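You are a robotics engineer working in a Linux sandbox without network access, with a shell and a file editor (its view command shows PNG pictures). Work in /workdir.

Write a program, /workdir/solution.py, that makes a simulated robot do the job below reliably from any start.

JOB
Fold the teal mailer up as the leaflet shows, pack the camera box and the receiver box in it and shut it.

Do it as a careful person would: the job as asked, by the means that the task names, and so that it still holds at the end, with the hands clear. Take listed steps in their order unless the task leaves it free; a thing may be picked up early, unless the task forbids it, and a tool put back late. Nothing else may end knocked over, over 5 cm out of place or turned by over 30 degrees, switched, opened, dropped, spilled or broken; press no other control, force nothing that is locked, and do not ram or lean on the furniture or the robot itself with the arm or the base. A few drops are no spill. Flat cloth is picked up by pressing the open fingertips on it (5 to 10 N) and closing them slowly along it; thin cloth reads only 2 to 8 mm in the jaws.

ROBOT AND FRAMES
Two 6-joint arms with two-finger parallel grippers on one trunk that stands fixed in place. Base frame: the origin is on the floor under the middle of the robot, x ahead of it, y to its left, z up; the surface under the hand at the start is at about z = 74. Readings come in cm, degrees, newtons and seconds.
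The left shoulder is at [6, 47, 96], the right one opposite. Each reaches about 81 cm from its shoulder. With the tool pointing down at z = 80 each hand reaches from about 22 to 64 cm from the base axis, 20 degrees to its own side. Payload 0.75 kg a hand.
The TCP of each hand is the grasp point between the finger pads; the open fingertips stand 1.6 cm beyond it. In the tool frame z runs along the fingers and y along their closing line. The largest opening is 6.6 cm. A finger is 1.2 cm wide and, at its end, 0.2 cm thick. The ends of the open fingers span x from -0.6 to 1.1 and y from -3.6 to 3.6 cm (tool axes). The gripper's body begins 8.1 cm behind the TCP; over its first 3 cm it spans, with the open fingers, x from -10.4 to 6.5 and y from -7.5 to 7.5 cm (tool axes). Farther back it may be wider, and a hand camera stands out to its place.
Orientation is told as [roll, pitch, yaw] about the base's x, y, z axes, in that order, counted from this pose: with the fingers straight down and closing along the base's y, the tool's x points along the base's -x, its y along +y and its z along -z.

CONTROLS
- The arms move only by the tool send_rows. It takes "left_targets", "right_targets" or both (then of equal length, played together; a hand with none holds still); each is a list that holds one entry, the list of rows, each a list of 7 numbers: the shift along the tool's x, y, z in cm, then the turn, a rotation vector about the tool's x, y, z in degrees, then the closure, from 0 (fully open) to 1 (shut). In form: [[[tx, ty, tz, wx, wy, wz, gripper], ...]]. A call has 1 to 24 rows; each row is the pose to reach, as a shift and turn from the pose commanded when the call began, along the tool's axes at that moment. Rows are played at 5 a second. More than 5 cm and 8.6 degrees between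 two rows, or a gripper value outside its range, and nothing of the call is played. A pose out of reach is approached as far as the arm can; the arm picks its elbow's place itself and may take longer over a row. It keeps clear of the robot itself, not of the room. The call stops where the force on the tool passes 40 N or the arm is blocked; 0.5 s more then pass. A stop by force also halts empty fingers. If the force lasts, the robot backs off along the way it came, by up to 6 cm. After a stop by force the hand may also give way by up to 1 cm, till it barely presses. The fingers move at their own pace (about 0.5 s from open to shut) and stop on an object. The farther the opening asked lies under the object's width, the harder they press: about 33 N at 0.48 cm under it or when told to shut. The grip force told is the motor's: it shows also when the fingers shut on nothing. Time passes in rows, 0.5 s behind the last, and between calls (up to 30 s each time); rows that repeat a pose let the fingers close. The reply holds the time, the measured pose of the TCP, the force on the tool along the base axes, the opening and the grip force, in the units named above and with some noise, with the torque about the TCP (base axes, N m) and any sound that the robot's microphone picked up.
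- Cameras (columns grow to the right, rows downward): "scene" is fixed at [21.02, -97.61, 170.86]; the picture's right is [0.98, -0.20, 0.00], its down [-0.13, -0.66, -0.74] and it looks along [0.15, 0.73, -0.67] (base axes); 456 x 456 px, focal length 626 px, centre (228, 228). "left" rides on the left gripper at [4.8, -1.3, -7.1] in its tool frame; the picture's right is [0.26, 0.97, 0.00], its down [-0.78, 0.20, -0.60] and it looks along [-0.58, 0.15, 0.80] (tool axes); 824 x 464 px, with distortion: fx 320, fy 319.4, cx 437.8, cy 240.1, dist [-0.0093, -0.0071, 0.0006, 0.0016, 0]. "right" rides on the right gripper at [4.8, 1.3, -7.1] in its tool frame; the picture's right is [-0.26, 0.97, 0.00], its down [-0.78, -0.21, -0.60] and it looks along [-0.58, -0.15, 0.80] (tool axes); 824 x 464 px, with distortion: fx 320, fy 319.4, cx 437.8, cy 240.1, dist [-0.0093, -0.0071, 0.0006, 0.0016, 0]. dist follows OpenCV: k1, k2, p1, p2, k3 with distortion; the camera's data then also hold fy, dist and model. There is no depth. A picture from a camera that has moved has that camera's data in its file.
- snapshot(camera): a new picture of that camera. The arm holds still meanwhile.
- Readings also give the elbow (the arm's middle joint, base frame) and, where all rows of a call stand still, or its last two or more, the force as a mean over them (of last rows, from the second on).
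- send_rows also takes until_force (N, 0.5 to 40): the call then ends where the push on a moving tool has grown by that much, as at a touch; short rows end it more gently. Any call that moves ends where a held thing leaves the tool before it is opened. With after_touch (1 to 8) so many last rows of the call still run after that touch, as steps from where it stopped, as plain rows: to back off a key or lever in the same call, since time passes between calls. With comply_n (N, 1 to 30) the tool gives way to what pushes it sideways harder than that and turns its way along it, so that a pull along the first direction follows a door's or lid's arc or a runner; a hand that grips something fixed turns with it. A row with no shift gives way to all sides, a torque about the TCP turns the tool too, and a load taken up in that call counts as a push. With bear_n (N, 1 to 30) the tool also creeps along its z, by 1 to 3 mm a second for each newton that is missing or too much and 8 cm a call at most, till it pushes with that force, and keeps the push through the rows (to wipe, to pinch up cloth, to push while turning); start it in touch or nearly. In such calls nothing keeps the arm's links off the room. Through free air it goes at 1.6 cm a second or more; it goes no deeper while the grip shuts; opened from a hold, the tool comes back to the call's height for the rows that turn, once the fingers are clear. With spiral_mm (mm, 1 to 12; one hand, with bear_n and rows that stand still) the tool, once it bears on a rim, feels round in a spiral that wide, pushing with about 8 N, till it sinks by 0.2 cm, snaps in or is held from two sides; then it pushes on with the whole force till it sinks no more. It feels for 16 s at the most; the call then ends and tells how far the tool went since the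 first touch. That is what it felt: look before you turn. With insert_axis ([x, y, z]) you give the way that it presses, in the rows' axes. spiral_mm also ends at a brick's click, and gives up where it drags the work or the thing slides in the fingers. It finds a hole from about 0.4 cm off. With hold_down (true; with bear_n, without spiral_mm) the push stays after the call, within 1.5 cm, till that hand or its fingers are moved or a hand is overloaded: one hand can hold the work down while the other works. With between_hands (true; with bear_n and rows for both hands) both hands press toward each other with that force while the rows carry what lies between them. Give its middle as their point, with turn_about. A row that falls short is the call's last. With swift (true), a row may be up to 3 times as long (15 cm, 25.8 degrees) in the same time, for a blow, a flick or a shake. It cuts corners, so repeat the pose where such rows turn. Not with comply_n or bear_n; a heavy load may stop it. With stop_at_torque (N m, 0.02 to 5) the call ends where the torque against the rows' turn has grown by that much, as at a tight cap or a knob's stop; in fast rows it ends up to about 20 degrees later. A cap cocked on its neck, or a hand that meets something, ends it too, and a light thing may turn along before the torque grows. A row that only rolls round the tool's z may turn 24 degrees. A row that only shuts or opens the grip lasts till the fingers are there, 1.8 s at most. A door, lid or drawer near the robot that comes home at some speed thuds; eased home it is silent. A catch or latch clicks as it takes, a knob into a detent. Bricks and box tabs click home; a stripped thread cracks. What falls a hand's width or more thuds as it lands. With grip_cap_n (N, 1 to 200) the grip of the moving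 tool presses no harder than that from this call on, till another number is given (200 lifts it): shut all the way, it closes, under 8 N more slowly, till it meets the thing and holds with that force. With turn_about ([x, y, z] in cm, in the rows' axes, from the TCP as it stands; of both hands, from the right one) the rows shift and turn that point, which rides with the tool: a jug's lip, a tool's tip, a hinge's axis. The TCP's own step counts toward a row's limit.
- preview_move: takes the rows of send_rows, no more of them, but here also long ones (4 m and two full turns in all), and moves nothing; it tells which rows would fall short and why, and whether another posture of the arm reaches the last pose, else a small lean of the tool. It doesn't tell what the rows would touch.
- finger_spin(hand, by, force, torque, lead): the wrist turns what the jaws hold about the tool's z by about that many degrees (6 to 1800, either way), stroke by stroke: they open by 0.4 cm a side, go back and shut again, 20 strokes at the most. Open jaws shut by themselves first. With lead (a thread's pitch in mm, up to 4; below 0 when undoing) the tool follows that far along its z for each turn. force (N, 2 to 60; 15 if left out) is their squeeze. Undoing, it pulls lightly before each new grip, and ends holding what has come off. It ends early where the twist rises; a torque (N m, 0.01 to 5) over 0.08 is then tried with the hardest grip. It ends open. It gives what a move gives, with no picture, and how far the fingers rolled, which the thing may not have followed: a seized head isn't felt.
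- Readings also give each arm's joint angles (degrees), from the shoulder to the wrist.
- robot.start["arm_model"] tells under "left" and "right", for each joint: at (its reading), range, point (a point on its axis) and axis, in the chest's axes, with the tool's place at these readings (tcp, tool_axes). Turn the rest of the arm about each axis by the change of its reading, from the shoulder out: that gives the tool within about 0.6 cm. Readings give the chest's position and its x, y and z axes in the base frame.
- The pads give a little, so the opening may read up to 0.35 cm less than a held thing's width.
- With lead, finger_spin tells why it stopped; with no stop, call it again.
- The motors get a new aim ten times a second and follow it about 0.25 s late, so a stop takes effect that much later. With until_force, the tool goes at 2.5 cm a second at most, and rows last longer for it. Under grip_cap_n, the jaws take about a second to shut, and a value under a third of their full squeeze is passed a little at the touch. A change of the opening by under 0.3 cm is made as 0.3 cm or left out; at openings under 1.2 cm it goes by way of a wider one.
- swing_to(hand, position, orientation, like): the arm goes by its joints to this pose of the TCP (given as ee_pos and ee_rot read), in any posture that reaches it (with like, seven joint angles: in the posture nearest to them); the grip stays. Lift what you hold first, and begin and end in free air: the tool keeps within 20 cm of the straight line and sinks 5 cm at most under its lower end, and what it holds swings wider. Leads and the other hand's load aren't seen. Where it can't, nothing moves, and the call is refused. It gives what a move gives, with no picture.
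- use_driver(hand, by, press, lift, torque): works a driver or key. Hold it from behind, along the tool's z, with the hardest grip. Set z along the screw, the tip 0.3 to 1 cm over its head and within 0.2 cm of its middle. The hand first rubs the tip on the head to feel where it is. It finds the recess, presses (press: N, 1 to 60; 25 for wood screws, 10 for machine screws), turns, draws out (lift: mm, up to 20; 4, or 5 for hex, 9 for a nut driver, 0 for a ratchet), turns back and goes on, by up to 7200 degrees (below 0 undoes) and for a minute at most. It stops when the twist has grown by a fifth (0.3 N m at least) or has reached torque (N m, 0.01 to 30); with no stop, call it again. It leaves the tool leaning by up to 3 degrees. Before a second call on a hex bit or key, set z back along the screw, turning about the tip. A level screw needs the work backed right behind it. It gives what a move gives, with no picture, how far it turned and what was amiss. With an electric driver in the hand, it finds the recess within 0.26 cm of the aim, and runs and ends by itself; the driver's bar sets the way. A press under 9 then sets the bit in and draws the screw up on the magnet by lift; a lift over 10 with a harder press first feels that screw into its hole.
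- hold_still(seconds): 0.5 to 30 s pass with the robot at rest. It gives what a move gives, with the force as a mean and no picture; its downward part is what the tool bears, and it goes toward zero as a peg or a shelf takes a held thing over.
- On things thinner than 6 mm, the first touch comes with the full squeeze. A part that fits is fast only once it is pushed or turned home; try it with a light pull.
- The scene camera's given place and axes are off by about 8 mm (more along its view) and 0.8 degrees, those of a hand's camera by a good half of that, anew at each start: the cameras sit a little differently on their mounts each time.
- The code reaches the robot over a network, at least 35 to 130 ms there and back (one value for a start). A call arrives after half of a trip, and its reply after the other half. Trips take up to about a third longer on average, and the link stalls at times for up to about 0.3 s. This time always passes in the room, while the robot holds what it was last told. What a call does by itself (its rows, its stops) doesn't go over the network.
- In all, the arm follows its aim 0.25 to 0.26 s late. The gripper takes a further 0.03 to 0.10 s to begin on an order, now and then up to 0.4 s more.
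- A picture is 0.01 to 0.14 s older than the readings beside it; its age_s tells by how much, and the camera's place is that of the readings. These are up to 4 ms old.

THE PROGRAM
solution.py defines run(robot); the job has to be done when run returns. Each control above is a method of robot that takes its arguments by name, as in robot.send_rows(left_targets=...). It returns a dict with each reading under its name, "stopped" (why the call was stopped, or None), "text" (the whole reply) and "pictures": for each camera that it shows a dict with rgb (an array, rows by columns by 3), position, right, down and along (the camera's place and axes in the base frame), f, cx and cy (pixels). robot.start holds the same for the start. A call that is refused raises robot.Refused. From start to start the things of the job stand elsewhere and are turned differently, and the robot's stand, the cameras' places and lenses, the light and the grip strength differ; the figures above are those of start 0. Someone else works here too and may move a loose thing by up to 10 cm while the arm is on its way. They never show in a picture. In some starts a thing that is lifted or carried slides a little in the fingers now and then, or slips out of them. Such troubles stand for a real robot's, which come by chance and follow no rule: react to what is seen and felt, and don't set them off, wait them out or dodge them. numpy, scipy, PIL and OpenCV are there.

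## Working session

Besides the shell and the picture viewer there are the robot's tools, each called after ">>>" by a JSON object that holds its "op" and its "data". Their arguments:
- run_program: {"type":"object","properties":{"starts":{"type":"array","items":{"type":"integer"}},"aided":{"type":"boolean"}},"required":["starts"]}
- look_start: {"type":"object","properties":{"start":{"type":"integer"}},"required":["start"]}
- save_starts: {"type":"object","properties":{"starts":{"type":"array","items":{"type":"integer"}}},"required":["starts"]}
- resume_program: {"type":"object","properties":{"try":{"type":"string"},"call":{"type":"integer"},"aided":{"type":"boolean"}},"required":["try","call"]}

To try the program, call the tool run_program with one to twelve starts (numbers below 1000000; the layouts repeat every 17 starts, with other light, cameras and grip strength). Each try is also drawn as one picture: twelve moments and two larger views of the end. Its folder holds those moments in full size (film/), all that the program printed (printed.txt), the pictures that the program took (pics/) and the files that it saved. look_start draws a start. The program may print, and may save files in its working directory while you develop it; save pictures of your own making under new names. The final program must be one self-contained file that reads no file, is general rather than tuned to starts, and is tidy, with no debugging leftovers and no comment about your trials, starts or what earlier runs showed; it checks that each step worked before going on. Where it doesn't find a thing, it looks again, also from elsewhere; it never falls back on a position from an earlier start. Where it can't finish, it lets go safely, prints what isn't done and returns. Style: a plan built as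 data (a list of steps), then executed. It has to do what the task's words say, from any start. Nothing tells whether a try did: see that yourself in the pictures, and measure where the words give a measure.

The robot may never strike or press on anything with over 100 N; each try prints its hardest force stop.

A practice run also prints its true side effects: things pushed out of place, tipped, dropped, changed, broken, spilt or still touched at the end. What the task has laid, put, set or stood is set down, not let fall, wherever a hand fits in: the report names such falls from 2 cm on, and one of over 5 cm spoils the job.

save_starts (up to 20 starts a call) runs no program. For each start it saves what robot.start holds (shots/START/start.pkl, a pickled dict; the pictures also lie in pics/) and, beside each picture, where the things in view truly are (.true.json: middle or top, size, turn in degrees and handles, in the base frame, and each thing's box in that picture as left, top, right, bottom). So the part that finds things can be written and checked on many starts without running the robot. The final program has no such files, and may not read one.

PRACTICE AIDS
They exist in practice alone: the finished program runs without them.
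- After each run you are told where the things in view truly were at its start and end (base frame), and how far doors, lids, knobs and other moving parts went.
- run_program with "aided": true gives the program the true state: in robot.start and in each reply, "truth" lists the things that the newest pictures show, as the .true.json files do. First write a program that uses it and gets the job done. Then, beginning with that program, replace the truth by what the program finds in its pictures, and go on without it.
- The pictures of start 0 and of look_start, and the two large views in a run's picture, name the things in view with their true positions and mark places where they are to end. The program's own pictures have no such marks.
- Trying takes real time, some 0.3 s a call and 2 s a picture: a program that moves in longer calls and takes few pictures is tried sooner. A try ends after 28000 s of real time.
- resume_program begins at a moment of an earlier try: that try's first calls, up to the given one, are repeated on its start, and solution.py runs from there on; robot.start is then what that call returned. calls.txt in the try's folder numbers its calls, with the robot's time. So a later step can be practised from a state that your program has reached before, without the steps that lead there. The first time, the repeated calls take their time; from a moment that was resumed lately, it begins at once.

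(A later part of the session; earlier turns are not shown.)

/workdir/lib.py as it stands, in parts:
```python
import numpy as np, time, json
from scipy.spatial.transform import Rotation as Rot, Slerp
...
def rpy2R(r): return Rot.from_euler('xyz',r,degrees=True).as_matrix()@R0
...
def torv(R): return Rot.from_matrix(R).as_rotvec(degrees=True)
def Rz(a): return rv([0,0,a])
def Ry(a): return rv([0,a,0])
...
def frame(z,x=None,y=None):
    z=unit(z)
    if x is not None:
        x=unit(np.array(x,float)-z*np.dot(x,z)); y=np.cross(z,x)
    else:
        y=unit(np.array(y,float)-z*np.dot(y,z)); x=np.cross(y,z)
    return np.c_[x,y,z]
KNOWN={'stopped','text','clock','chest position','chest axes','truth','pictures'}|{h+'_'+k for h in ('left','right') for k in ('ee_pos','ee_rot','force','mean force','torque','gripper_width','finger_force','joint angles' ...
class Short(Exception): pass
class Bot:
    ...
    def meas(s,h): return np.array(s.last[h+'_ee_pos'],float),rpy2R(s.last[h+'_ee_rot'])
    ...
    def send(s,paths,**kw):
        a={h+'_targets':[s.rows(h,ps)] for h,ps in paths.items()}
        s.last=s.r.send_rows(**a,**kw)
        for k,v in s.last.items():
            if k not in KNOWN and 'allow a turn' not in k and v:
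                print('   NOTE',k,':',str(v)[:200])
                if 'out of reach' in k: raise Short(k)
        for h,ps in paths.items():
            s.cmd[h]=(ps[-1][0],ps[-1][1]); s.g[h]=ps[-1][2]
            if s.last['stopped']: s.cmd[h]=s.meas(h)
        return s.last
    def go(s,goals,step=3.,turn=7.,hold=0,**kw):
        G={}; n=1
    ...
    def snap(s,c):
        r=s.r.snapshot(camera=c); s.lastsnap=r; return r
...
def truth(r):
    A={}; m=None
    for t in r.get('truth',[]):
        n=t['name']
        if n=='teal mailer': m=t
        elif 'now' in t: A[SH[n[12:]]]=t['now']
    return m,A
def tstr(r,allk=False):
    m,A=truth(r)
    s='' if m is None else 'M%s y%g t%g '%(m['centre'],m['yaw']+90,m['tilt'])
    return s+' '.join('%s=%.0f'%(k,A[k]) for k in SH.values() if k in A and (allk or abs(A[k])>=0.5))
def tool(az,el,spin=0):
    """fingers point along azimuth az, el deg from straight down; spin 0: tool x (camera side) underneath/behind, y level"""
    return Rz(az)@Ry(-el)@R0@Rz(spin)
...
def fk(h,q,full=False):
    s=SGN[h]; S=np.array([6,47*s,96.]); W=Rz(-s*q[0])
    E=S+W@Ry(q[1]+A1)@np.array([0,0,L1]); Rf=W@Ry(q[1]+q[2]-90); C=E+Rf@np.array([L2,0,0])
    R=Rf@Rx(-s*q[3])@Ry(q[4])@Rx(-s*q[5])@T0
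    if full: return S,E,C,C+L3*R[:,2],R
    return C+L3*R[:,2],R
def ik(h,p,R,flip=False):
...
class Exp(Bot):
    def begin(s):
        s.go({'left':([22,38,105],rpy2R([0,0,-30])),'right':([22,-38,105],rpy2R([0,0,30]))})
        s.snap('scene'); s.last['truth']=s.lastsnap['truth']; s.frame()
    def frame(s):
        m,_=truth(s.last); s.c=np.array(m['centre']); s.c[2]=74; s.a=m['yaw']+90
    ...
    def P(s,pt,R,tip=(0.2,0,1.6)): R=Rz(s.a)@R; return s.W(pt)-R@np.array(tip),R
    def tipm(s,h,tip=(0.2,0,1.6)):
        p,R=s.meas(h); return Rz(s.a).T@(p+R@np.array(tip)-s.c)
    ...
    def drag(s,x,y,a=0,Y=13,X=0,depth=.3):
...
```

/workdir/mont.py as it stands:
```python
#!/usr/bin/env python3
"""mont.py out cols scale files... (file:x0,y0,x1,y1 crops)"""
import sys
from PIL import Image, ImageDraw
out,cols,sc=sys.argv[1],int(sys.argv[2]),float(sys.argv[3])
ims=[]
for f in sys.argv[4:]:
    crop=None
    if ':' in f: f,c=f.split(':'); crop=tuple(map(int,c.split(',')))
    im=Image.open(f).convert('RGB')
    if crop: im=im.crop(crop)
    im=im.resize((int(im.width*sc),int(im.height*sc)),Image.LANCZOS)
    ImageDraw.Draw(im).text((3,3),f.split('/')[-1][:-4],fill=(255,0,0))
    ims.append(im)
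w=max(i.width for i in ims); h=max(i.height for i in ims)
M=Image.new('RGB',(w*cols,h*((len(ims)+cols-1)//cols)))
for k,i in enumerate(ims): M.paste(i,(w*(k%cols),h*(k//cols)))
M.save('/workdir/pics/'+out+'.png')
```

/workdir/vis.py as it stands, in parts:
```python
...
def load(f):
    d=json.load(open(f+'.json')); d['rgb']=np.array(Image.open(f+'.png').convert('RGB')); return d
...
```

>>> {"op": "run_program", "data": {"starts": [13], "aided": true}}

```text
start 13: the program ran to its end; ended at 33 s after 19 calls; force stops 0; side effects: parcel is still touched; picture: runs/009_start13/film.png
truly, at the start (base frame, cm): teal mailer middle [33.6, 6.8, 74.1], turned -89.0 degrees; camera box middle [37.5, 40.2, 75.0], turned 51.0 degrees; teal mailer inside top [34.0, 6.8, 74.3], turned -89.0 degrees; receiver box middle [38.2, -22.7, 74.9], turned 99.0 degrees; teal mailer left wall top middle [33.3, 22.8, 74.1], turned to 0.0 degrees (shut 90.0, open 0.0); teal mailer left inner wall middle [33.2, 26.2, 74.1], turned to 0.0 degrees (shut 90.0, open 0.0); teal mailer left outer wall middle [33.4, 19.3, 74.1], turned to -0.0 degrees (shut 90.0, open 0.0); teal mailer left back ear middle [42.1, 18.5, 74.1], turned to 0.0 degrees (shut 90.0, open 0.0); teal mailer right front ear middle [25.2, -4.8, 74.1], turned to -0.0 degrees (shut 90.0, open 0.0); teal mailer right outer wall middle [33.8, -5.7, 74.1], turned to -0.0 degrees (shut 90.0, open 0.0); teal mailer right wall top middle [33.9, -9.2, 74.1], turned to 0.0 degrees (shut 90.0, open 0.0); teal mailer left front ear middle [24.7, 18.2, 74.1], turned to -0.0 degrees (shut 90.0, open 0.0); teal mailer right inner wall middle [34.0, -12.6, 74.1], turned to 0.0 degrees (shut 90.0, open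 0.0); teal mailer front wall middle [24.8, 6.7, 74.1], turned to 0.0 degrees (shut 90.0, open 0.0); teal mailer right back ear middle [42.5, -4.5, 74.1], turned to 0.0 degrees (shut 90.0, open 0.0); teal mailer left lid wing middle [50.9, 17.7, 74.1], turned to 0.0 degrees (shut 90.0, open 0.0)
truly, at the end (base frame, cm): teal mailer middle [38.3, 5.6, 74.1], turned -94.0 degrees; camera box middle [37.5, 40.2, 75.0], turned 51.0 degrees; teal mailer inside top [38.7, 5.6, 74.3], turned -94.0 degrees; receiver box middle [38.2, -22.7, 74.9], turned 99.0 degrees; teal mailer right outer wall middle [37.5, -6.9, 74.2], turned to 0.0 degrees (shut 90.0, open 0.0); teal mailer right back ear middle [46.2, -6.4, 74.2], turned to 0.0 degrees (shut 90.0, open 0.0); teal mailer front wall middle [29.5, 6.1, 74.2], turned to 0.2 degrees (shut 90.0, open 0.0); teal mailer left front ear middle [30.3, 17.6, 74.2], turned to 0.1 degrees (shut 90.0, open 0.0); teal mailer back wall middle [47.1, 5.0, 74.1], turned to 0.0 degrees (shut 90.0, open 0.0); teal mailer left outer wall middle [39.0, 18.1, 74.1], turned to -0.0 degrees (shut 90.0, open 0.0); teal mailer right wall top middle [37.3, -10.4, 74.2], turned to 0.5 degrees (shut 90.0, open 0.0); teal mailer right front ear middle [28.9, -5.3, 74.2], turned to 0.0 degrees (shut 90.0, open 0.0); teal mailer left wall top middle [39.3, 21.5, 74.2], turned to 0.7 degrees (shut 90.0, open 0.0); teal mailer right inner wall middle [37.1, -13.8, 74.2], turned to -0.0 degrees (shut 90.0, open 0.0); teal mailer left back ear middle [47.6, 16.5, 74.2], turned to 0.1 degrees (shut 90.0, open 0.0); teal mailer left inner wall middle [39.5, 25.0, 74.2], turned to -0.0 degrees (shut 90.0, open 0.0)
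truly, parts that move: teal mailer left wall top turns from 90 (shut) to 0 (open) degrees: 0 at the start, 0 to 1.1 on the way, 0.7 at the end; teal mailer left inner wall turns from 90 (shut) to 0 (open) degrees: 0 at the start, 0 to 0 on the way, -0 at the end; teal mailer left outer wall turns from 90 (shut) to 0 (open) degrees: -0 at the start, -0 to -0 on the way, -0 at the end; teal mailer left back ear turns from 90 (shut) to 0 (open) degrees: 0 at the start, 0 to 0.1 on the way, 0.1 at the end; teal mailer right front ear turns from 90 (shut) to 0 (open) degrees: -0 at the start, -0 to -0 on the way, 0 at the end; teal mailer right outer wall turns from 90 (shut) to 0 (open) degrees: -0 at the start, -0.1 to -0 on the way, 0 at the end; teal mailer right wall top turns from 90 (shut) to 0 (open) degrees: 0 at the start, 0 to 0.6 on the way, 0.5 at the end; teal mailer left front ear turns from 90 (shut) to 0 (open) degrees: -0 at the start, -0 to 0.1 on the way, 0.1 at the end
dragged l tip [ 0.29 13.11  0.57] e [0.27 0.12 0.86] F [-8  7 14] w 0.0 M[37.4, 5.3, 74.1] y-1 t0 Lt=1 Rt=1
dragged r tip [ -0.88 -11.79   0.8 ] e [-0.88  1.18  1.08] F [-8 -4 12] w 0.0 M[37.4, 5.3, 74.1] y-1 t0 Lt=1 Rt=1
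after drag M[37.4, 5.1, 74.2] y0 t0 Lt=1 Rt=1
 r tip [ 2.06 -4.76  0.96] e [0.06 0.22 1.15] F [-5 -8 11] w 0.0 M[37.6, 5.4, 74.1] y-1 t0 Lt=1 Rt=1
[61.5, 16.1, 0.0, 115.1, -9.5, 35.1, -23.8]
down l tip [-12.67   5.74   0.12] e [ 0.3  -0.27  0.75] F [-3  4 16] w 6.6 M[37.7, 5.5, 74.1] y-1 t0 Lt=1 Rt=1
push l tip [-12.61   5.79   0.08] e [-1.63 -0.38  0.56] F [-17  15  23] w 6.6 M[37.7, 5.5, 74.1] y-1 t0 Lt=1 Rt=1
10 l tip [-11.27   6.46   0.23] e [-0.29  0.39 -0.74] F [-1 -1 -5] w 6.6 M[38.3, 5.6, 74.1] y-4 t0 Lt=1 Rt=0
20 l tip [-10.97   6.5    1.12] e [-0.24  0.43 -0.75] F [ 1 -1 -5] w 6.6 M[38.3, 5.6, 74.1] y-4 t0 Lt=1 Rt=0
35 l tip [-10.11   6.39   2.17] e [-0.19  0.33 -0.85] F [-1  0 -4] w 6.6 M[38.3, 5.6, 74.1] y-4 t0 Lt=1 Rt=0
50 l tip [-9.07  6.4   3.06] e [-0.19  0.33 -0.81] F [ 1  0 -5] w 6.6 M[38.3, 5.6, 74.1] y-4 t0 Lt=1 Rt=0
65 l tip [-7.78  6.31  3.74] e [-0.23  0.26 -0.35] F [-2  2 -1] w 6.6 M[38.3, 5.6, 74.1] y-4 t0 Lt=1 Rt=0
80 l tip [-6.38  6.13  4.09] e [-0.05  0.11  0.16] F [-3  5  1] w 6.6 M[38.3, 5.6, 74.1] y-4 t0 Lt=1 Rt=0
```

```bash
cd /workdir; python3 - <<'E'
s=open('lib.py').read()
s=s.replace("""            if s.last['stopped']: s.cmd[h]=s.meas(h)
""","""            if s.last['stopped']: s.cmd[h]=s.meas(h)
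        with open('log.pkl','ab') as f: pickle.dump(dict(cmd=dict(s.cmd),g=dict(s.g),kw=kw,moved=list(paths),r={k:v for k,v in s.last.items() if k not in ('pictures','text')}),f)
""").replace("import numpy as np, time, json","import numpy as np, time, json, pickle")
s+='''
def readlog(f):
    L=[]
    with open(f,'rb') as h:
        while True:
            try: L.append(pickle.load(h))
            except EOFError: return L
'''
open('lib.py','w').write(s)
E
cat > solution.py <<'E'
import sys,os
sys.path.insert(0,'/workdir')
from lib import *
def run(robot):
    b=Exp(robot); b.begin(); P=b.P
    b.drag(36,6)
    b.go({'right':([25,-30,95],rpy2R([0,0,30]))})
    Rb=tool(-90,5,0); sg=np.sign(Rb[0,1]); Y=5
    def inner(w): return (0.2,sg*w/2,1.6)
    def pose(x,z,lean,g,w=6.6): return (*P((x,Y,z),Ry(lean)@Rb,inner(w)),g)
    def sh(t): b.sh('left',t,inner(b.last['left_gripper_width']))
    b.go({'left':pose(-6,6,-2,0)})
    b.go({'left':pose(-6,-.8,-2,0)},step=1,hold=2); sh('down'); b.snap('left')
    b.go({'left':pose(-6,-.8,-2,1)},hold=8,grip_cap_n=6); sh('pinched'); print(b.last['left_finger_force']); b.snap('left')
    w=b.last['left_gripper_width']; x=-6-(6.6-w)/2
    for lean in (5,15,30,45):
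        b.go({'left':pose(x,-.8,lean,1,w)},turn=2); sh(lean)
    b.snap('left')
    b.go({'left':pose(x,-.8,45,0,6.6)},hold=3); sh('open')
    for k in range(2):
        b.go({'left':pose(x,-.8,8,0)},turn=4); sh('back')
        b.go({'left':pose(x,-.8,8,1)},hold=8); sh('pinched')
        w=b.last['left_gripper_width']; x=x-(6.6-w)/2
        for lean in (20,40):
            b.go({'left':pose(x,-.8,lean,1,w)},turn=2); sh(lean)
        b.snap('left')
        b.go({'left':pose(x,-.8,40,0,6.6)},hold=3); sh('open')
    b.last=robot.hold_still(seconds=20); print(tstr(b.last))
E
```

```text
(no output)
```

>>> {"op": "run_program", "data": {"starts": [13], "aided": true}}

```text
start 13: the program ran to its end; ended at 85 s after 31 calls; force stops 2, the hardest at 47 N; side effects: none; picture: runs/010_start13/film.png
truly, at the start (base frame, cm): teal mailer middle [33.6, 6.8, 74.1], turned -89.0 degrees; camera box middle [37.5, 40.2, 75.0], turned 51.0 degrees; teal mailer inside top [34.0, 6.8, 74.3], turned -89.0 degrees; receiver box middle [38.2, -22.7, 74.9], turned 99.0 degrees; teal mailer left wall top middle [33.3, 22.8, 74.1], turned to 0.0 degrees (shut 90.0, open 0.0); teal mailer left inner wall middle [33.2, 26.2, 74.1], turned to 0.0 degrees (shut 90.0, open 0.0); teal mailer left outer wall middle [33.4, 19.3, 74.1], turned to -0.0 degrees (shut 90.0, open 0.0); teal mailer left back ear middle [42.1, 18.5, 74.1], turned to 0.0 degrees (shut 90.0, open 0.0); teal mailer right front ear middle [25.2, -4.8, 74.1], turned to -0.0 degrees (shut 90.0, open 0.0); teal mailer right outer wall middle [33.8, -5.7, 74.1], turned to -0.0 degrees (shut 90.0, open 0.0); teal mailer right wall top middle [33.9, -9.2, 74.1], turned to 0.0 degrees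 (shut 90.0, open 0.0); teal mailer left front ear middle [24.7, 18.2, 74.1], turned to -0.0 degrees (shut 90.0, open 0.0); teal mailer right inner wall middle [34.0, -12.6, 74.1], turned to 0.0 degrees (shut 90.0, open 0.0); teal mailer front wall middle [24.8, 6.7, 74.1], turned to 0.0 degrees (shut 90.0, open 0.0); teal mailer right back ear middle [42.5, -4.5, 74.1], turned to 0.0 degrees (shut 90.0, open 0.0); teal mailer left lid wing middle [50.9, 17.7, 74.1], turned to 0.0 degrees (shut 90.0, open 0.0)
truly, at the end (base frame, cm): teal mailer middle [30.1, 6.6, 74.2], turned -84.0 degrees; camera box middle [37.5, 40.2, 75.0], turned 51.0 degrees; teal mailer inside top [30.5, 6.6, 74.3], turned -84.0 degrees; receiver box middle [38.2, -22.7, 74.9], turned 99.0 degrees; teal mailer front wall middle [21.4, 5.6, 74.2], turned to 0.7 degrees (shut 90.0, open 0.0); teal mailer left front ear middle [20.3, 17.1, 74.2], turned to 1.1 degrees (shut 90.0, open 0.0); teal mailer left outer wall middle [28.8, 19.0, 74.2], turned to 0.2 degrees (shut 90.0, open 0.0); teal mailer left wall top middle [28.4, 22.5, 74.2], turned to 0.3 degrees (shut 90.0, open 0.0); teal mailer left inner wall middle [28.0, 25.9, 74.2], turned to 0.0 degrees (shut 90.0, open 0.0); teal mailer back wall middle [38.9, 7.5, 74.2], turned to -0.1 degrees (shut 90.0, open 0.0); teal mailer left back ear middle [37.5, 18.9, 74.2], turned to 0.1 degrees (shut 90.0, open 0.0); teal mailer right front ear middle [22.7, -5.8, 74.2], turned to 0.4 degrees (shut 90.0, open 0.0); teal mailer right outer wall middle [31.4, -5.9, 74.2], turned to 0.1 degrees (shut 90.0, open 0.0); teal mailer right wall top middle [31.8, -9.3, 74.2], turned to 0.0 degrees (shut 90.0, open 0.0); teal mailer right back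 ear middle [39.9, -3.9, 74.2], turned to 0.4 degrees (shut 90.0, open 0.0); teal mailer lid middle [47.5, 8.4, 74.2], turned to 0.0 degrees (shut 90.0, open 0.0)
truly, parts that move: teal mailer left wall top turns from 90 (shut) to 0 (open) degrees: 0 at the start, 0 to 1.2 on the way, 0.3 at the end; teal mailer left inner wall turns from 90 (shut) to 0 (open) degrees: 0 at the start, 0 to 0 on the way, 0 at the end; teal mailer left outer wall turns from 90 (shut) to 0 (open) degrees: -0 at the start, -0 to 0.6 on the way, 0.2 at the end; teal mailer left back ear turns from 90 (shut) to 0 (open) degrees: 0 at the start, 0 to 0.1 on the way, 0.1 at the end; teal mailer right front ear turns from 90 (shut) to 0 (open) degrees: -0 at the start, -0 to 0.4 on the way, 0.4 at the end; teal mailer right outer wall turns from 90 (shut) to 0 (open) degrees: -0 at the start, -0.1 to 0.4 on the way, 0.1 at the end; teal mailer right wall top turns from 90 (shut) to 0 (open) degrees: 0 at the start, 0 to 0.6 on the way, 0 at the end; teal mailer left front ear turns from 90 (shut) to 0 (open) degrees: -0 at the start, -0 to 1.2 on the way, 1.1 at the end
22  1.06] F [ 2  3 13] w 4.75 M[35.6, 6.3, 74.2] y0 t0 Lt=1 F=1
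15 l tip [-7.27  4.95  0.3 ] e [ 0.65 -0.03  0.6 ] F [-1  3  6] w 2.56 M[34.4, 6.5, 74.2] y1 t0 Lt=1
30 l tip [-8.83  5.    0.92] e [ 0.03 -0.01  0.13] F [-6  5  2] w 0.0 M[33.9, 6.5, 74.2] y2 t0 Lt=1
45 l tip [-8.26  5.03  1.56] e [0.1  0.02 0.12] F [-6  5  3] w 0.0 M[33.9, 6.5, 74.2] y2 t0 Lt=1
open l tip [-6.4   4.64  0.13] e [-0.19 -0.37  0.89] F [-6  5 13] w 6.44 M[34.0, 6.5, 74.1] y2 t0 Lt=1
back l tip [-6.17  4.37  0.32] e [ 0.02 -0.66  1.12] F [-4  4 21] w 6.46 M[34.2, 6.4, 74.1] y3 t0 Lt=1
pinched l tip [-8.5   4.73  0.3 ] e [ 0.86 -0.25  0.65] F [ 4 -3  8] w 0.0 M[32.4, 6.6, 74.1] y4 t0 Lt=1
20 l tip [-8.54  4.82  0.2 ] e [ 0.84 -0.16  1.02] F [-2  5 16] w 0.0 M[32.3, 6.6, 74.1] y4 t0 Lt=1
40 l tip [-8.58  4.83  0.05] e [ 0.82 -0.15  0.87] F [ 0  3 10] w 0.0 M[32.3, 6.6, 74.2] y4 t0 Lt=1
   NOTE stops so far : 1, the hardest at 43 N
   NOTE stopped in row 2 (left hand) : the force on the tool passed its limit at 43 N (the readings are from after the stop); the commanded pose is now the measured one
STOP stopped in row 2 (left hand): the force on the tool passed its limit at 43 N (the readings are from after the stop); the commanded pose is now the measured one
open l tip [-8.19  4.26  0.25] e [0. 0. 0.] F [ 3 -3 -1] w 4.71 M[32.8, 6.2, 74.2] y4 t0 Lo=1 LFe=1 F=1
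   NOTE stops so far : 1, the hardest at 43 N
back l tip [-7.92  3.95  0.42] e [ 1.48 -0.97  1.18] F [ 5 -6 14] w 6.58 M[33.1, 6.0, 74.1] y4 t0 Lo=1 LFe=1 F=1
   NOTE stops so far : 1, the hardest at 43 N
pinched l tip [-11.24   4.62   0.29] e [ 1.43 -0.33  0.64] F [ 4 -2 10] w 0.0 M[30.4, 6.5, 74.2] y6 t0 LFe=1 F=1
   NOTE stops so far : 1, the hardest at 43 N
20 l tip [-11.29   4.73   0.2 ] e [ 1.41 -0.22  1.01] F [ 2  4 18] w 0.0 M[30.3, 6.5, 74.2] y6 t0 LFe=1 F=1
   NOTE stops so far : 1, the hardest at 43 N
40 l tip [-11.47   4.8    0.04] e [ 1.24 -0.14  0.85] F [ 1  3 14] w 0.0 M[30.2, 6.6, 74.2] y6 t0 LFe=1 F=1
   NOTE stops so far : 2, the hardest at 47 N
   NOTE stopped in row 3 (left hand) : the force on the tool passed its limit at 47 N (the readings are from after the stop); the commanded pose is now the measured one
STOP stopped in row 3 (left hand): the force on the tool passed its limit at 47 N (the readings are from after the stop); the commanded pose is now the measured one
open l tip [-11.57   4.58   0.38] e [0. 0. 0.] F [-4  3  2] w 5.66 M[30.1, 6.6, 74.2] y6 t0 LFe=1 F=1
M[30.1, 6.6, 74.2] y6 t0 LFe=1 F=1
```

```bash
cd /workdir; head -7 runs/010_start13/printed.txt | cut -c1-150; P=runs/010_start13/pics; L=($(ls $P/*_left.png | tail -5)); ./mont.py m 2 1.6 ${L[0]}:200,50,700,350 ${L[1]}:200,50,700,350
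cat > stiff.py <<'E'
from lib import *
import sys
def jac(h,q):
    p,R=fk(h,q); J=np.zeros((6,6))
    for i in range(6):
        d=q.copy(); d[i]+=.01; p2,R2=fk(h,d); J[:3,i]=(p2-p)/100/np.radians(.01); J[3:,i]=np.radians(torv(R2@R.T))/np.radians(.01)
    return J
if __name__=='__main__':
  D=[];T=[]
  for f in sys.argv[1:]:
    for e in readlog(f):
        if e['r']['stopped']: break
        for h in e['moved']:
            r=e['r']; q=ik(h,r[h+'_ee_pos'],rpy2R(r[h+'_ee_rot'])); qc=ik(h,*e['cmd'][h])
            D.append(np.radians(qc-q)); T.append(-jac(h,q).T@np.r_[r[h+'_force'],r[h+'_torque']])
  D=np.array(D);T=np.array(T)
  for i in range(6):
    k=np.polyfit(D[:,i],T[:,i],1); print(i,k,np.std(T[:,i]-np.polyval(k,D[:,i])),np.abs(T[:,i]).max())
  print(np.c_[np.degrees(D),T][:14])
E
python3 stiff.py runs/010_start13/log.pkl
```

```text
dragged l tip [ 0.17 13.12  0.5 ] e [0.15 0.12 0.79] F [-10  10  18] w 0.0 M[35.6, 6.7, 74.1] y0 t0 Lt=1 Rt=1
dragged r tip [ -0.49 -12.28   0.79] e [-0.49  0.69  1.07] F [-10 -10  17] w 0.0 M[35.6, 6.7, 74.1] y0 t0 Lt=1 Rt=1
after drag M[35.6, 6.5, 74.2] y0 t0 Lt=1 Rt=1
down l tip [-5.64  4.8   0.4 ] e [ 0.37 -0.23  1.15] F [-4  7 22] w 6.54 M[35.7, 6.4, 74.2] y0 t0 Lt=1 Rt=0
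pinched l tip [-5.61  4.75  0.42] e [ 0.48 -0.28  1.16] F [-4  7 21] w 6.37 M[35.7, 6.4, 74.2] y0 t0 Lt=1 Rt=0
4.3
5 l tip [-5.73  4.77  0.38] e [ 1.15 -0.22  1.06] F [ 2  3 13] w 4.75 M[35.6, 6.3, 74.2] y0 t0 Lt=1 F=1
0 [68.18 -0.07] 0.35858091781656115 1.167222726279215
1 [179.05   0.68] 1.63868199523186 7.29590183672401
2 [159.57  -0.37] 1.203160557467729 3.6965056187323926
3 [9.34 0.01] 0.18745402707256664 0.6523954264352734
4 [80.67 -0.38] 0.7014014257709406 2.9979783390114103
5 [ 2.57 -0.01] 0.08446909622858727 0.29963081438777234
[[-0.02 -0.6   0.6  -0.1   0.4  -0.02  0.02 -0.02  1.49  0.09  1.08  0.01]
 [-0.45  0.13  0.03 -0.6   0.44 -0.76  0.05  0.06  1.61 -0.02  1.08 -0.03]
 [-0.28  0.57 -0.06  1.78 -0.23 -1.65 -0.07  0.18 -1.17  0.16 -0.46  0.02]
 [ 0.07  0.48 -0.83  0.16  0.24 -0.12 -0.17  0.31 -1.66  0.12 -0.89  0.02]
 [ 0.27  1.24 -0.13  1.49  0.05 -1.33  0.33  4.75 -2.16  0.31 -0.35  0.04]
 [ 0.09  1.6  -0.56  0.43 -0.33 -0.78  0.28  6.05 -2.37  0.24 -1.37  0.05]
 [ 0.15  1.51 -0.44  1.8   0.25 -2.34  0.17  4.07 -2.61  0.21 -0.76 -0.13]
 [-0.65  1.35 -0.19 -1.11 -0.74  0.74 -1.13  5.48 -1.36 -0.06 -1.4  -0.11]
 [-0.29 -1.01 -0.15 -0.02  0.23 -0.26  0.05 -1.47 -0.91  0.07  0.07 -0.05]
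 [-0.11 -1.15 -0.39 -0.88  0.3   0.91 -0.05 -1.84 -0.89  0.04 -0.01 -0.03]
 [ 0.34 -0.21  0.09 -0.47  0.51  0.82  0.07  0.37  2.13 -0.05  1.3  -0.02]
 [ 0.04  1.   -0.56  0.4  -0.29 -0.43  0.4  -0.33 -1.59  0.08 -0.79 -0.04]
 [ 0.07  1.6   0.1   0.88 -0.77 -1.49  0.34  7.22  0.84  0.25 -1.36 -0.2 ]
 [ 0.1   1.56  0.19  1.1  -0.63 -1.64  0.02  7.04  1.01  0.19 -1.12 -0.12]]
```

View /workdir/pics/m.png

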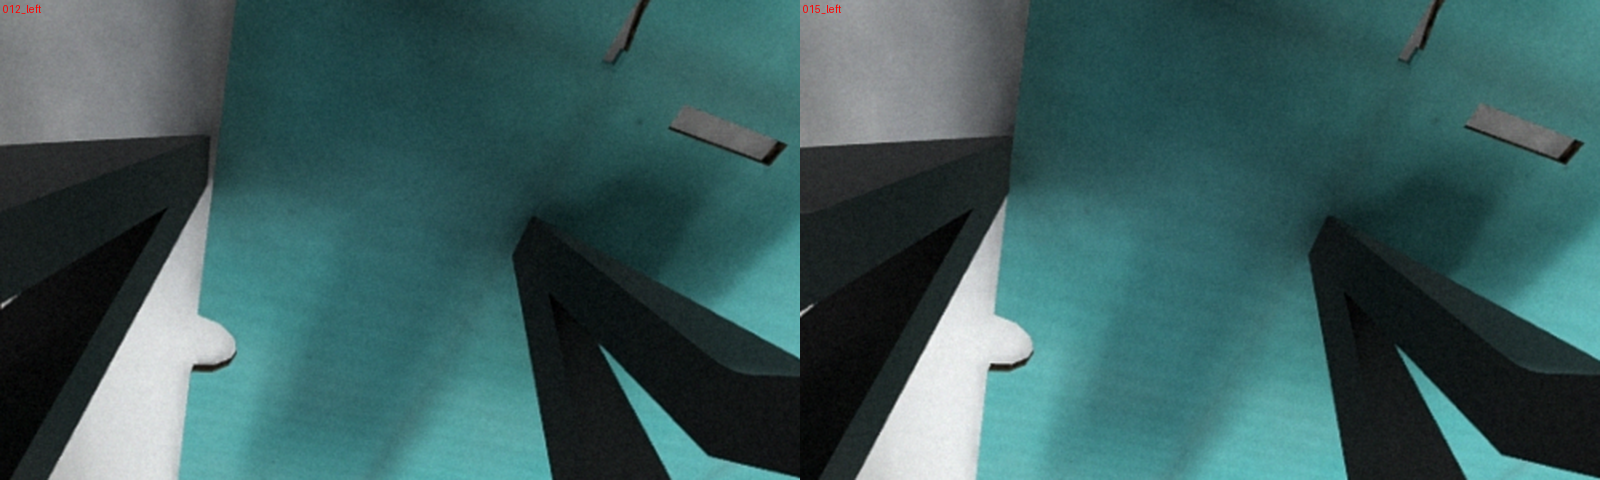

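```bash
cd /workdir
cat > solution.py <<'E'
import sys,os
sys.path.insert(0,'/workdir')
from lib import *
def run(robot):
    b=Exp(robot); b.begin(); P=b.P
    b.drag(37,6)
    b.go({'right':([25,-30,95],rpy2R([0,0,30]))})
    Y=5
    for lean0,depth,cap,side,yaw,gap in ((-6,.5,8,0,0,.6),(-10,.5,8,0,0,.6),(-6,.5,14,0,0,.6),(-10,.5,14,0,0,.6),(-8,.5,10,10,8,.6),(-8,.5,10,10,-8,.6),(-8,.9,10,0,0,.6),(-8,.5,10,0,0,1.2),(-8,.1,6,0,0,.6)):
        b.frame()
        Rb=Rz(yaw)@tool(-90,side,0); sg=np.sign(Rb[0,1])
        def outer(w): return (0.2,-sg*w/2,1.6)
        def pose(z,lean,g,w=6.6):
            if lean<-2.6: return (*P((-11.9-gap,Y,z),Ry(lean)@Rb,outer(w)),g)
            return (*P((-11.9-gap+w,Y,z+.3),Ry(lean)@Rb,(0.2,sg*w/2,1.6)),g)
        b.go({'left':pose(3,lean0,0)})
        b.go({'left':pose(-depth,lean0,0)},step=1,hold=1); o='dn F%d '%b.last['left_force'][2]
        b.go({'left':pose(-depth,lean0,1)},hold=6,grip_cap_n=cap)
        for lean in (-4,-2,0,3,6,10):
            w=b.last['left_gripper_width']; o+='w%.1f '%w
            if w<4: break
            b.go({'left':pose(-depth,lean,1,w)},turn=.7); o+='| %d: F%d a%.0f '%(lean,b.last['left_force'][2],truth(b.last)[1].get('F',-1))
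        print((lean0,depth,cap,side,yaw,gap),o,truth(b.last)[0]['centre'])
        p,R=b.cmd['left']
        b.go({'left':(p+[0,0,3],R,1-w/6.6)},step=1); b.go({'left':(None,None,0)},grip_cap_n=200)
E
```

```text
(no output)
```

>>> {"op": "run_program", "data": {"starts": [13], "aided": true}}

```text
start 13: the program ran to its end; ended at 119 s after 52 calls; force stops 0; side effects: none; picture: runs/011_start13/film.png
truly, at the start (base frame, cm): teal mailer middle [33.6, 6.8, 74.1], turned -89.0 degrees; camera box middle [37.5, 40.2, 75.0], turned 51.0 degrees; teal mailer inside top [34.0, 6.8, 74.3], turned -89.0 degrees; receiver box middle [38.2, -22.7, 74.9], turned 99.0 degrees; teal mailer left wall top middle [33.3, 22.8, 74.1], turned to 0.0 degrees (shut 90.0, open 0.0); teal mailer left inner wall middle [33.2, 26.2, 74.1], turned to 0.0 degrees (shut 90.0, open 0.0); teal mailer left outer wall middle [33.4, 19.3, 74.1], turned to -0.0 degrees (shut 90.0, open 0.0); teal mailer left back ear middle [42.1, 18.5, 74.1], turned to 0.0 degrees (shut 90.0, open 0.0); teal mailer right front ear middle [25.2, -4.8, 74.1], turned to -0.0 degrees (shut 90.0, open 0.0); teal mailer right outer wall middle [33.8, -5.7, 74.1], turned to -0.0 degrees (shut 90.0, open 0.0); teal mailer right wall top middle [33.9, -9.2, 74.1], turned to 0.0 degrees (shut 90.0, open 0.0); teal mailer left front ear middle [24.7, 18.2, 74.1], turned to -0.0 degrees (shut 90.0, open 0.0); teal mailer right inner wall middle [34.0, -12.6, 74.1], turned to 0.0 degrees (shut 90.0, open 0.0); teal mailer front wall middle [24.8, 6.7, 74.1], turned to 0.0 degrees (shut 90.0, open 0.0); teal mailer right back ear middle [42.5, -4.5, 74.1], turned to 0.0 degrees (shut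 90.0, open 0.0); teal mailer left lid wing middle [50.9, 17.7, 74.1], turned to 0.0 degrees (shut 90.0, open 0.0)
truly, at the end (base frame, cm): teal mailer middle [51.2, 6.5, 74.2], turned -95.0 degrees; camera box middle [37.5, 40.2, 75.0], turned 51.0 degrees; teal mailer inside top [51.6, 6.5, 74.3], turned -95.0 degrees; receiver box middle [38.2, -22.7, 74.9], turned 99.0 degrees; teal mailer front wall middle [42.4, 7.2, 74.2], turned to -0.3 degrees (shut 90.0, open 0.0); teal mailer left outer wall middle [52.2, 19.0, 74.2], turned to 0.0 degrees (shut 90.0, open 0.0); teal mailer left wall top middle [52.5, 22.4, 74.2], turned to 0.4 degrees (shut 90.0, open 0.0); teal mailer left inner wall middle [52.8, 25.9, 74.2], turned to -0.0 degrees (shut 90.0, open 0.0); teal mailer right front ear middle [41.6, -4.2, 74.2], turned to 0.4 degrees (shut 90.0, open 0.0); teal mailer left back ear middle [60.7, 17.3, 74.2], turned to 0.5 degrees (shut 90.0, open 0.0); teal mailer back wall middle [59.9, 5.8, 74.2], turned to 0.1 degrees (shut 90.0, open 0.0); teal mailer right outer wall middle [50.1, -5.9, 74.2], turned to -0.0 degrees (shut 90.0, open 0.0); teal mailer right wall top middle [49.8, -9.4, 74.2], turned to 0.2 degrees (shut 90.0, open 0.0); teal mailer right back ear middle [58.8, -5.7, 74.2], turned to 0.3 degrees (shut 90.0, open 0.0); teal mailer right inner wall middle [49.6, -12.8, 74.2], turned to -0.1 degrees (shut 90.0, open 0.0); teal mailer left lid wing middle [69.4, 15.6, 74.2], turned to 0.0 degrees (shut 90.0, open 0.0)
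truly, parts that move: teal mailer left wall top turns from 90 (shut) to 0 (open) degrees: 0 at the start, 0 to 1 on the way, 0.4 at the end; teal mailer left inner wall turns from 90 (shut) to 0 (open) degrees: 0 at the start, 0 to 0 on the way, -0 at the end; teal mailer left outer wall turns from 90 (shut) to 0 (open) degrees: -0 at the start, -0 to 0.3 on the way, 0 at the end; teal mailer left back ear turns from 90 (shut) to 0 (open) degrees: 0 at the start, 0 to 0.5 on the way, 0.5 at the end; teal mailer right front ear turns from 90 (shut) to 0 (open) degrees: -0 at the start, -0 to 0.4 on the way, 0.4 at the end; teal mailer right outer wall turns from 90 (shut) to 0 (open) degrees: -0 at the start, -0.1 to 0.3 on the way, -0 at the end; teal mailer right wall top turns from 90 (shut) to 0 (open) degrees: 0 at the start, 0 to 0.6 on the way, 0.2 at the end; teal mailer left front ear turns from 90 (shut) to 0 (open) degrees: -0 at the start, -0 to 1.3 on the way, 1 at the end
dragged l tip [ 0.21 12.99  0.52] e [0.19 0.   0.81] F [-8  7 14] w 0.0 M[36.6, 6.7, 74.1] y-1 t0 Lt=1 Rt=1
dragged r tip [ -0.57 -12.13   0.82] e [-0.57  0.84  1.1 ] F [-8 -6 13] w 0.0 M[36.6, 6.7, 74.1] y-1 t0 Lt=1 Rt=1
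after drag M[36.6, 6.5, 74.2] y-1 t0 Lt=1 Rt=1
(-6, 0.5, 8, 0, 0, 0.6) dn F7 w1.5  [38.6, 6.3, 74.2]
(-10, 0.5, 8, 0, 0, 0.6) dn F11 w1.0  [40.9, 6.4, 74.2]
(-6, 0.5, 14, 0, 0, 0.6) dn F8 w1.9  [42.6, 6.2, 74.2]
(-10, 0.5, 14, 0, 0, 0.6) dn F9 w0.0  [45.6, 6.0, 74.2]
(-8, 0.5, 10, 10, 8, 0.6) dn F11 w0.0  [47.7, 6.0, 74.2]
(-8, 0.5, 10, 10, -8, 0.6) dn F10 w3.6  [47.7, 6.1, 74.2]
(-8, 0.9, 10, 0, 0, 0.6) dn F17 w3.4  [48.3, 6.3, 74.2]
(-8, 0.5, 10, 0, 0, 1.2) dn F2 w0.0  [51.0, 6.5, 74.2]
(-8, 0.1, 6, 0, 0, 0.6) dn F2 w0.1  [51.2, 6.5, 74.2]
```

```bash
cd /workdir; cat > solution.py <<'E'
import sys,os
sys.path.insert(0,'/workdir')
from lib import *
def run(robot):
    b=Exp(robot); b.begin(); P=b.P
    b.drag(37,6)
    b.go({'right':([25,-30,95],rpy2R([0,0,30]))})
    Y=5
    A=lambda: truth(b.last)[1].get('F',-1)
    def up():
        p,R=b.cmd['left']
        b.go({'left':(p+[0,0,3],R)},step=1); b.go({'left':(None,None,0)},grip_cap_n=200)
    for lean0,depth,dw,gap in ((-4,.9,1.2,.6),(-6,.9,1.2,.6),(-5,1.4,1.5,.6),(-5,.9,1.6,1.0)):
        b.frame()
        Rb=tool(-90,0,0); sg=np.sign(Rb[0,1])
        def pose(z,lean,w): return (*P((-11.9-gap+3.3+w/2,Y,z+.3),Ry(lean)@Rb,(0.2,sg*w/2,1.6)),1-w/6.6)
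        b.go({'left':pose(3,lean0,6.6)})
        b.go({'left':pose(-depth,lean0,6.6)},step=1,hold=1); o='dn F%d '%b.last['left_force'][2]
        w=6.6-dw
        b.go({'left':pose(-depth,lean0,w)},hold=4)
        for lean in (-2,0,3,6,10):
            o+='w%.1f g%.0f '%(b.last['left_gripper_width'],b.last['left_finger_force'])
            b.go({'left':pose(-depth,lean,w)},turn=.7); o+='| %d: F%d a%.0f '%(lean,b.last['left_force'][2],A())
        print((lean0,depth,dw,gap),o,truth(b.last)[0]['centre'])
        b.go({'left':pose(-depth,0,w)},turn=2); up()
    b.drag(38.5,6)
    Rr=tool(90,35,0)
    b.go({'right':(*P((0,-4,6),Rr),1)})
    b.go({'right':P((0,-4,-1.2),Rr)},step=1,hold=2); b.sh('right')
    for lean,depth,push,jaw,side,yaw in ((-10,.5,.6,1,0,0),(-10,.5,.6,0,0,0),(-10,.3,1.,0,0,0),(-10,.5,1.,1,0,0),(-10,.5,.8,1,10,8),(-10,.5,.8,1,10,-8),(0,.5,.8,1,0,0)):
        b.frame(); Y=6
        Rb=Rz(yaw)@tool(-90,side,0); sg=np.sign(Rb[0,1]); R=Ry(lean if lean else -5)@Rb
        w0=6.6
        def pose(x,z,w): return (*P((x,Y,z),R,(0.2,-sg*w/2,1.6)),1-w/6.6)
        b.go({'left':pose(-12.5,3,6.6)})
        b.go({'left':pose(-12.5,-depth,6.6)},step=1,hold=1); o='dn F%d '%b.last['left_force'][2]
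        w=6.6-2*(push+.6) if jaw else 6.6
        b.go({'left':pose(-11.9+push,-depth,w)},step=.3,hold=3); o+='push F%s x%.2f '%(np.round(b.last['left_force']),b.tipm('left',(0.2,-sg*w/2,1.6))[0])
        for z in (0.3,.8,1.5):
            b.go({'left':pose(-11.9+push+z*z/12,z,w)},step=.2); o+='| z%.1f a%.0f '%(b.tipm('left',(0.2,-sg*w/2,1.6))[2],A())
        print((lean,depth,push,jaw,side,yaw),o,truth(b.last)[0]['centre'])
        b.go({'left':pose(-13,2,w)})
E
```

```text
(no output)
```

>>> {"op": "run_program", "data": {"starts": [13], "aided": true}}

```text
start 13: the program ran to its end; ended at 153 s after 106 calls; force stops 1, the hardest at 42 N; side effects: parcel is still touched; picture: runs/012_start13/film.png
truly, at the start (base frame, cm): teal mailer middle [33.6, 6.8, 74.1], turned -89.0 degrees; camera box middle [37.5, 40.2, 75.0], turned 51.0 degrees; teal mailer inside top [34.0, 6.8, 74.3], turned -89.0 degrees; receiver box middle [38.2, -22.7, 74.9], turned 99.0 degrees; teal mailer left wall top middle [33.3, 22.8, 74.1], turned to 0.0 degrees (shut 90.0, open 0.0); teal mailer left inner wall middle [33.2, 26.2, 74.1], turned to 0.0 degrees (shut 90.0, open 0.0); teal mailer left outer wall middle [33.4, 19.3, 74.1], turned to -0.0 degrees (shut 90.0, open 0.0); teal mailer left back ear middle [42.1, 18.5, 74.1], turned to 0.0 degrees (shut 90.0, open 0.0); teal mailer right front ear middle [25.2, -4.8, 74.1], turned to -0.0 degrees (shut 90.0, open 0.0); teal mailer right outer wall middle [33.8, -5.7, 74.1], turned to -0.0 degrees (shut 90.0, open 0.0); teal mailer right wall top middle [33.9, -9.2, 74.1], turned to 0.0 degrees (shut 90.0, open 0.0); teal mailer left front ear middle [24.7, 18.2, 74.1], turned to -0.0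 degrees (shut 90.0, open 0.0); teal mailer right inner wall middle [34.0, -12.6, 74.1], turned to 0.0 degrees (shut 90.0, open 0.0); teal mailer front wall middle [24.8, 6.7, 74.1], turned to 0.0 degrees (shut 90.0, open 0.0); teal mailer right back ear middle [42.5, -4.5, 74.1], turned to 0.0 degrees (shut 90.0, open 0.0); teal mailer left lid wing middle [50.9, 17.7, 74.1], turned to 0.0 degrees (shut 90.0, open 0.0)
truly, at the end (base frame, cm): teal mailer middle [39.7, 7.3, 74.1], turned -94.0 degrees; camera box middle [37.5, 40.2, 75.0], turned 51.0 degrees; teal mailer inside top [40.1, 7.3, 74.3], turned -94.0 degrees; receiver box middle [38.2, -22.7, 74.9], turned 99.0 degrees; teal mailer left front ear middle [31.9, 19.4, 74.2], turned to 0.2 degrees (shut 90.0, open 0.0); teal mailer front wall middle [31.0, 8.0, 74.2], turned to 1.3 degrees (shut 90.0, open 0.0); teal mailer right outer wall middle [38.8, -5.1, 74.2], turned to 0.8 degrees (shut 90.0, open 0.0); teal mailer right front ear middle [30.2, -3.5, 74.2], turned to 0.0 degrees (shut 90.0, open 0.0); teal mailer back wall middle [48.5, 6.7, 74.2], turned to 0.0 degrees (shut 90.0, open 0.0); teal mailer right wall top middle [38.5, -8.6, 74.2], turned to 0.5 degrees (shut 90.0, open 0.0); teal mailer right back ear middle [47.5, -4.8, 74.2], turned to 0.2 degrees (shut 90.0, open 0.0); teal mailer left outer wall middle [40.7, 19.8, 74.2], turned to 0.1 degrees (shut 90.0, open 0.0); teal mailer right inner wall middle [38.3, -12.0, 74.3], turned to -0.1 degrees (shut 90.0, open 0.0); teal mailer left wall top middle [40.9, 23.3, 74.2], turned to 0.3 degrees (shut 90.0, open 0.0); teal mailer left inner wall middle [41.2, 26.7, 74.2], turned to 0.0 degrees (shut 90.0, open 0.0); teal mailer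 lid middle [57.1, 6.0, 74.2], turned to -0.0 degrees (shut 90.0, open 0.0)
truly, parts that move: teal mailer left wall top turns from 90 (shut) to 0 (open) degrees: 0 at the start, 0 to 1 on the way, 0.3 at the end; teal mailer left inner wall turns from 90 (shut) to 0 (open) degrees: 0 at the start, 0 to 0 on the way, 0 at the end; teal mailer left outer wall turns from 90 (shut) to 0 (open) degrees: -0 at the start, -0.1 to 0.2 on the way, 0.1 at the end; teal mailer left back ear turns from 90 (shut) to 0 (open) degrees: 0 at the start, 0 to 0.2 on the way, 0.2 at the end; teal mailer right front ear turns from 90 (shut) to 0 (open) degrees: -0 at the start, -0 to 0.1 on the way, 0 at the end; teal mailer right outer wall turns from 90 (shut) to 0 (open) degrees: -0 at the start, -0.1 to 0.8 on the way, 0.8 at the end; teal mailer right wall top turns from 90 (shut) to 0 (open) degrees: 0 at the start, 0 to 0.7 on the way, 0.5 at the end; teal mailer left front ear turns from 90 (shut) to 0 (open) degrees: -0 at the start, -0 to 0.3 on the way, 0.2 at the end
tops so far : 1, the hardest at 42 N
   NOTE stops so far : 1, the hardest at 42 N
   NOTE stops so far : 1, the hardest at 42 N
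   NOTE stops so far : 1, the hardest at 42 N
(-10, 0.5, 0.6, 0, 0, 0) dn F8 push F[-12.  12.  17.] x-12.68 | z0.1 a1 | z0.2 a1 | z0.6 a1  [39.2, 7.3, 74.1]
   NOTE stops so far : 1, the hardest at 42 N
   NOTE stops so far : 1, the hardest at 42 N
   NOTE stops so far : 1, the hardest at 42 N
   NOTE stops so far : 1, the hardest at 42 N
   NOTE stops so far : 1, the hardest at 42 N
   NOTE stops so far : 1, the hardest at 42 N
   NOTE stops so far : 1, the hardest at 42 N
(-10, 0.3, 1.0, 0, 0, 0) dn F4 push F[-14.  10.  15.] x-12.56 | z0.1 a1 | z0.2 a2 | z0.7 a1  [39.4, 7.3, 74.1]
   NOTE stops so far : 1, the hardest at 42 N
   NOTE stops so far : 1, the hardest at 42 N
   NOTE stops so far : 1, the hardest at 42 N
   NOTE stops so far : 1, the hardest at 42 N
   NOTE stops so far : 1, the hardest at 42 N
   NOTE stops so far : 1, the hardest at 42 N
   NOTE stops so far : 1, the hardest at 42 N
(-10, 0.5, 1.0, 1, 0, 0) dn F13 push F[-9.  8. 14.] x-11.79 | z0.0 a1 | z0.0 a1 | z0.6 a5  [39.7, 7.3, 74.1]
   NOTE stops so far : 1, the hardest at 42 N
   NOTE stops so far : 1, the hardest at 42 N
   NOTE stops so far : 1, the hardest at 42 N
   NOTE stops so far : 1, the hardest at 42 N
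   NOTE stops so far : 1, the hardest at 42 N
   NOTE stops so far : 1, the hardest at 42 N
   NOTE stops so far : 1, the hardest at 42 N
(-10, 0.5, 0.8, 1, 10, 8) dn F16 push F[-12.  10.  24.] x-12.19 | z0.2 a1 | z0.2 a1 | z0.8 a1  [39.7, 7.3, 74.1]
   NOTE stops so far : 1, the hardest at 42 N
   NOTE stops so far : 1, the hardest at 42 N
   NOTE stops so far : 1, the hardest at 42 N
   NOTE stops so far : 1, the hardest at 42 N
   NOTE stops so far : 1, the hardest at 42 N
   NOTE stops so far : 1, the hardest at 42 N
   NOTE stops so far : 1, the hardest at 42 N
(-10, 0.5, 0.8, 1, 10, -8) dn F17 push F[-13.  12.  29.] x-12.60 | z0.2 a1 | z0.2 a1 | z0.5 a3  [39.7, 7.3, 74.1]
   NOTE stops so far : 1, the hardest at 42 N
   NOTE stops so far : 1, the hardest at 42 N
   NOTE stops so far : 1, the hardest at 42 N
   NOTE stops so far : 1, the hardest at 42 N
   NOTE stops so far : 1, the hardest at 42 N
   NOTE stops so far : 1, the hardest at 42 N
   NOTE stops so far : 1, the hardest at 42 N
(0, 0.5, 0.8, 1, 0, 0) dn F11 push F[-10.   8.  17.] x-11.94 | z-0.0 a0 | z0.1 a0 | z0.5 a1  [39.7, 7.3, 74.1]
   NOTE stops so far : 1, the hardest at 42 N
```

```bash
cd /workdir; sed -i "s/KNOWN={'stopped',/KNOWN={'stops so far','stopped',/" lib.py; grep -v "stops so far" runs/012_start13/printed.txt | cut -c1-220 | head -16
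```

```text
dragged l tip [ 0.21 12.99  0.52] e [0.19 0.   0.81] F [-8  7 14] w 0.0 M[36.6, 6.7, 74.1] y-1 t0 Lt=1 Rt=1
dragged r tip [ -0.57 -12.13   0.82] e [-0.57  0.84  1.1 ] F [-8 -6 13] w 0.0 M[36.6, 6.7, 74.1] y-1 t0 Lt=1 Rt=1
after drag M[36.6, 6.5, 74.2] y-1 t0 Lt=1 Rt=1
(-4, 0.9, 1.2, 0.6) dn F22 w5.5 g4 | -2: F14 a0 w5.3 g0 | 0: F17 a0 w5.3 g0 | 3: F14 a0 w5.3 g0 | 6: F13 a0 w5.3 g0 | 10: F14 a0  [37.0, 6.3, 74.2]
(-6, 0.9, 1.2, 0.6) dn F31 w5.4 g1 | -2: F16 a-1 w5.4 g0 | 0: F13 a-0 w5.4 g0 | 3: F9 a0 w5.4 g0 | 6: F11 a0 w5.4 g0 | 10: F11 a0  [37.5, 6.1, 74.2]
   NOTE stopped in row 1 (left hand) : the force on the tool passed its limit at 42 N (the readings are from after the stop); the commanded pose is now the measured one
STOP stopped in row 1 (left hand): the force on the tool passed its limit at 42 N (the readings are from after the stop); the commanded pose is now the measured one
(-5, 1.4, 1.5, 0.6) dn F37 w6.5 g0 | -2: F22 a-0 w5.1 g0 | 0: F18 a-0 w5.1 g0 | 3: F19 a0 w5.1 g0 | 6: F16 a0 w5.2 g0 | 10: F17 a0  [37.6, 5.8, 74.2]
(-5, 0.9, 1.6, 1.0) dn F27 w5.1 g4 | -2: F15 a0 w4.9 g0 | 0: F15 a0 w4.9 g0 | 3: F16 a0 w4.9 g0 | 6: F13 a0 w4.9 g0 | 10: F16 a0  [37.4, 6.0, 74.2]
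dragged l tip [-0.15 13.04  0.48] e [-0.15  0.06  0.77] F [-13  13  21] w 0.0 M[38.5, 6.4, 74.1] y-1 t0 Lt=0 Rt=1
dragged r tip [ -0.18 -12.83   0.79] e [-0.19  0.15  1.08] F [-13 -14  21] w 0.0 M[38.5, 6.4, 74.1] y-1 t0 Lt=0 Rt=1
after drag M[38.5, 6.3, 74.2] y-1 t0 Lt=0 Rt=1
 r tip [ 0.48 -3.49  0.96] e [0.46 0.46 2.13] F [ -9 -12  22] w 0.0 M[39.0, 7.2, 74.1] y-1 t0 Rt=1
(-10, 0.5, 0.6, 1, 0, 0) dn F12 push F[-9. 11. 16.] x-11.98 | z0.0 a0 | z0.1 a0 | z0.8 a1  [39.1, 7.3, 74.1]
(-10, 0.5, 0.6, 0, 0, 0) dn F8 push F[-12.  12.  17.] x-12.68 | z0.1 a1 | z0.2 a1 | z0.6 a1  [39.2, 7.3, 74.1]
(-10, 0.3, 1.0, 0, 0, 0) dn F4 push F[-14.  10.  15.] x-12.56 | z0.1 a1 | z0.2 a2 | z0.7 a1  [39.4, 7.3, 74.1]
```

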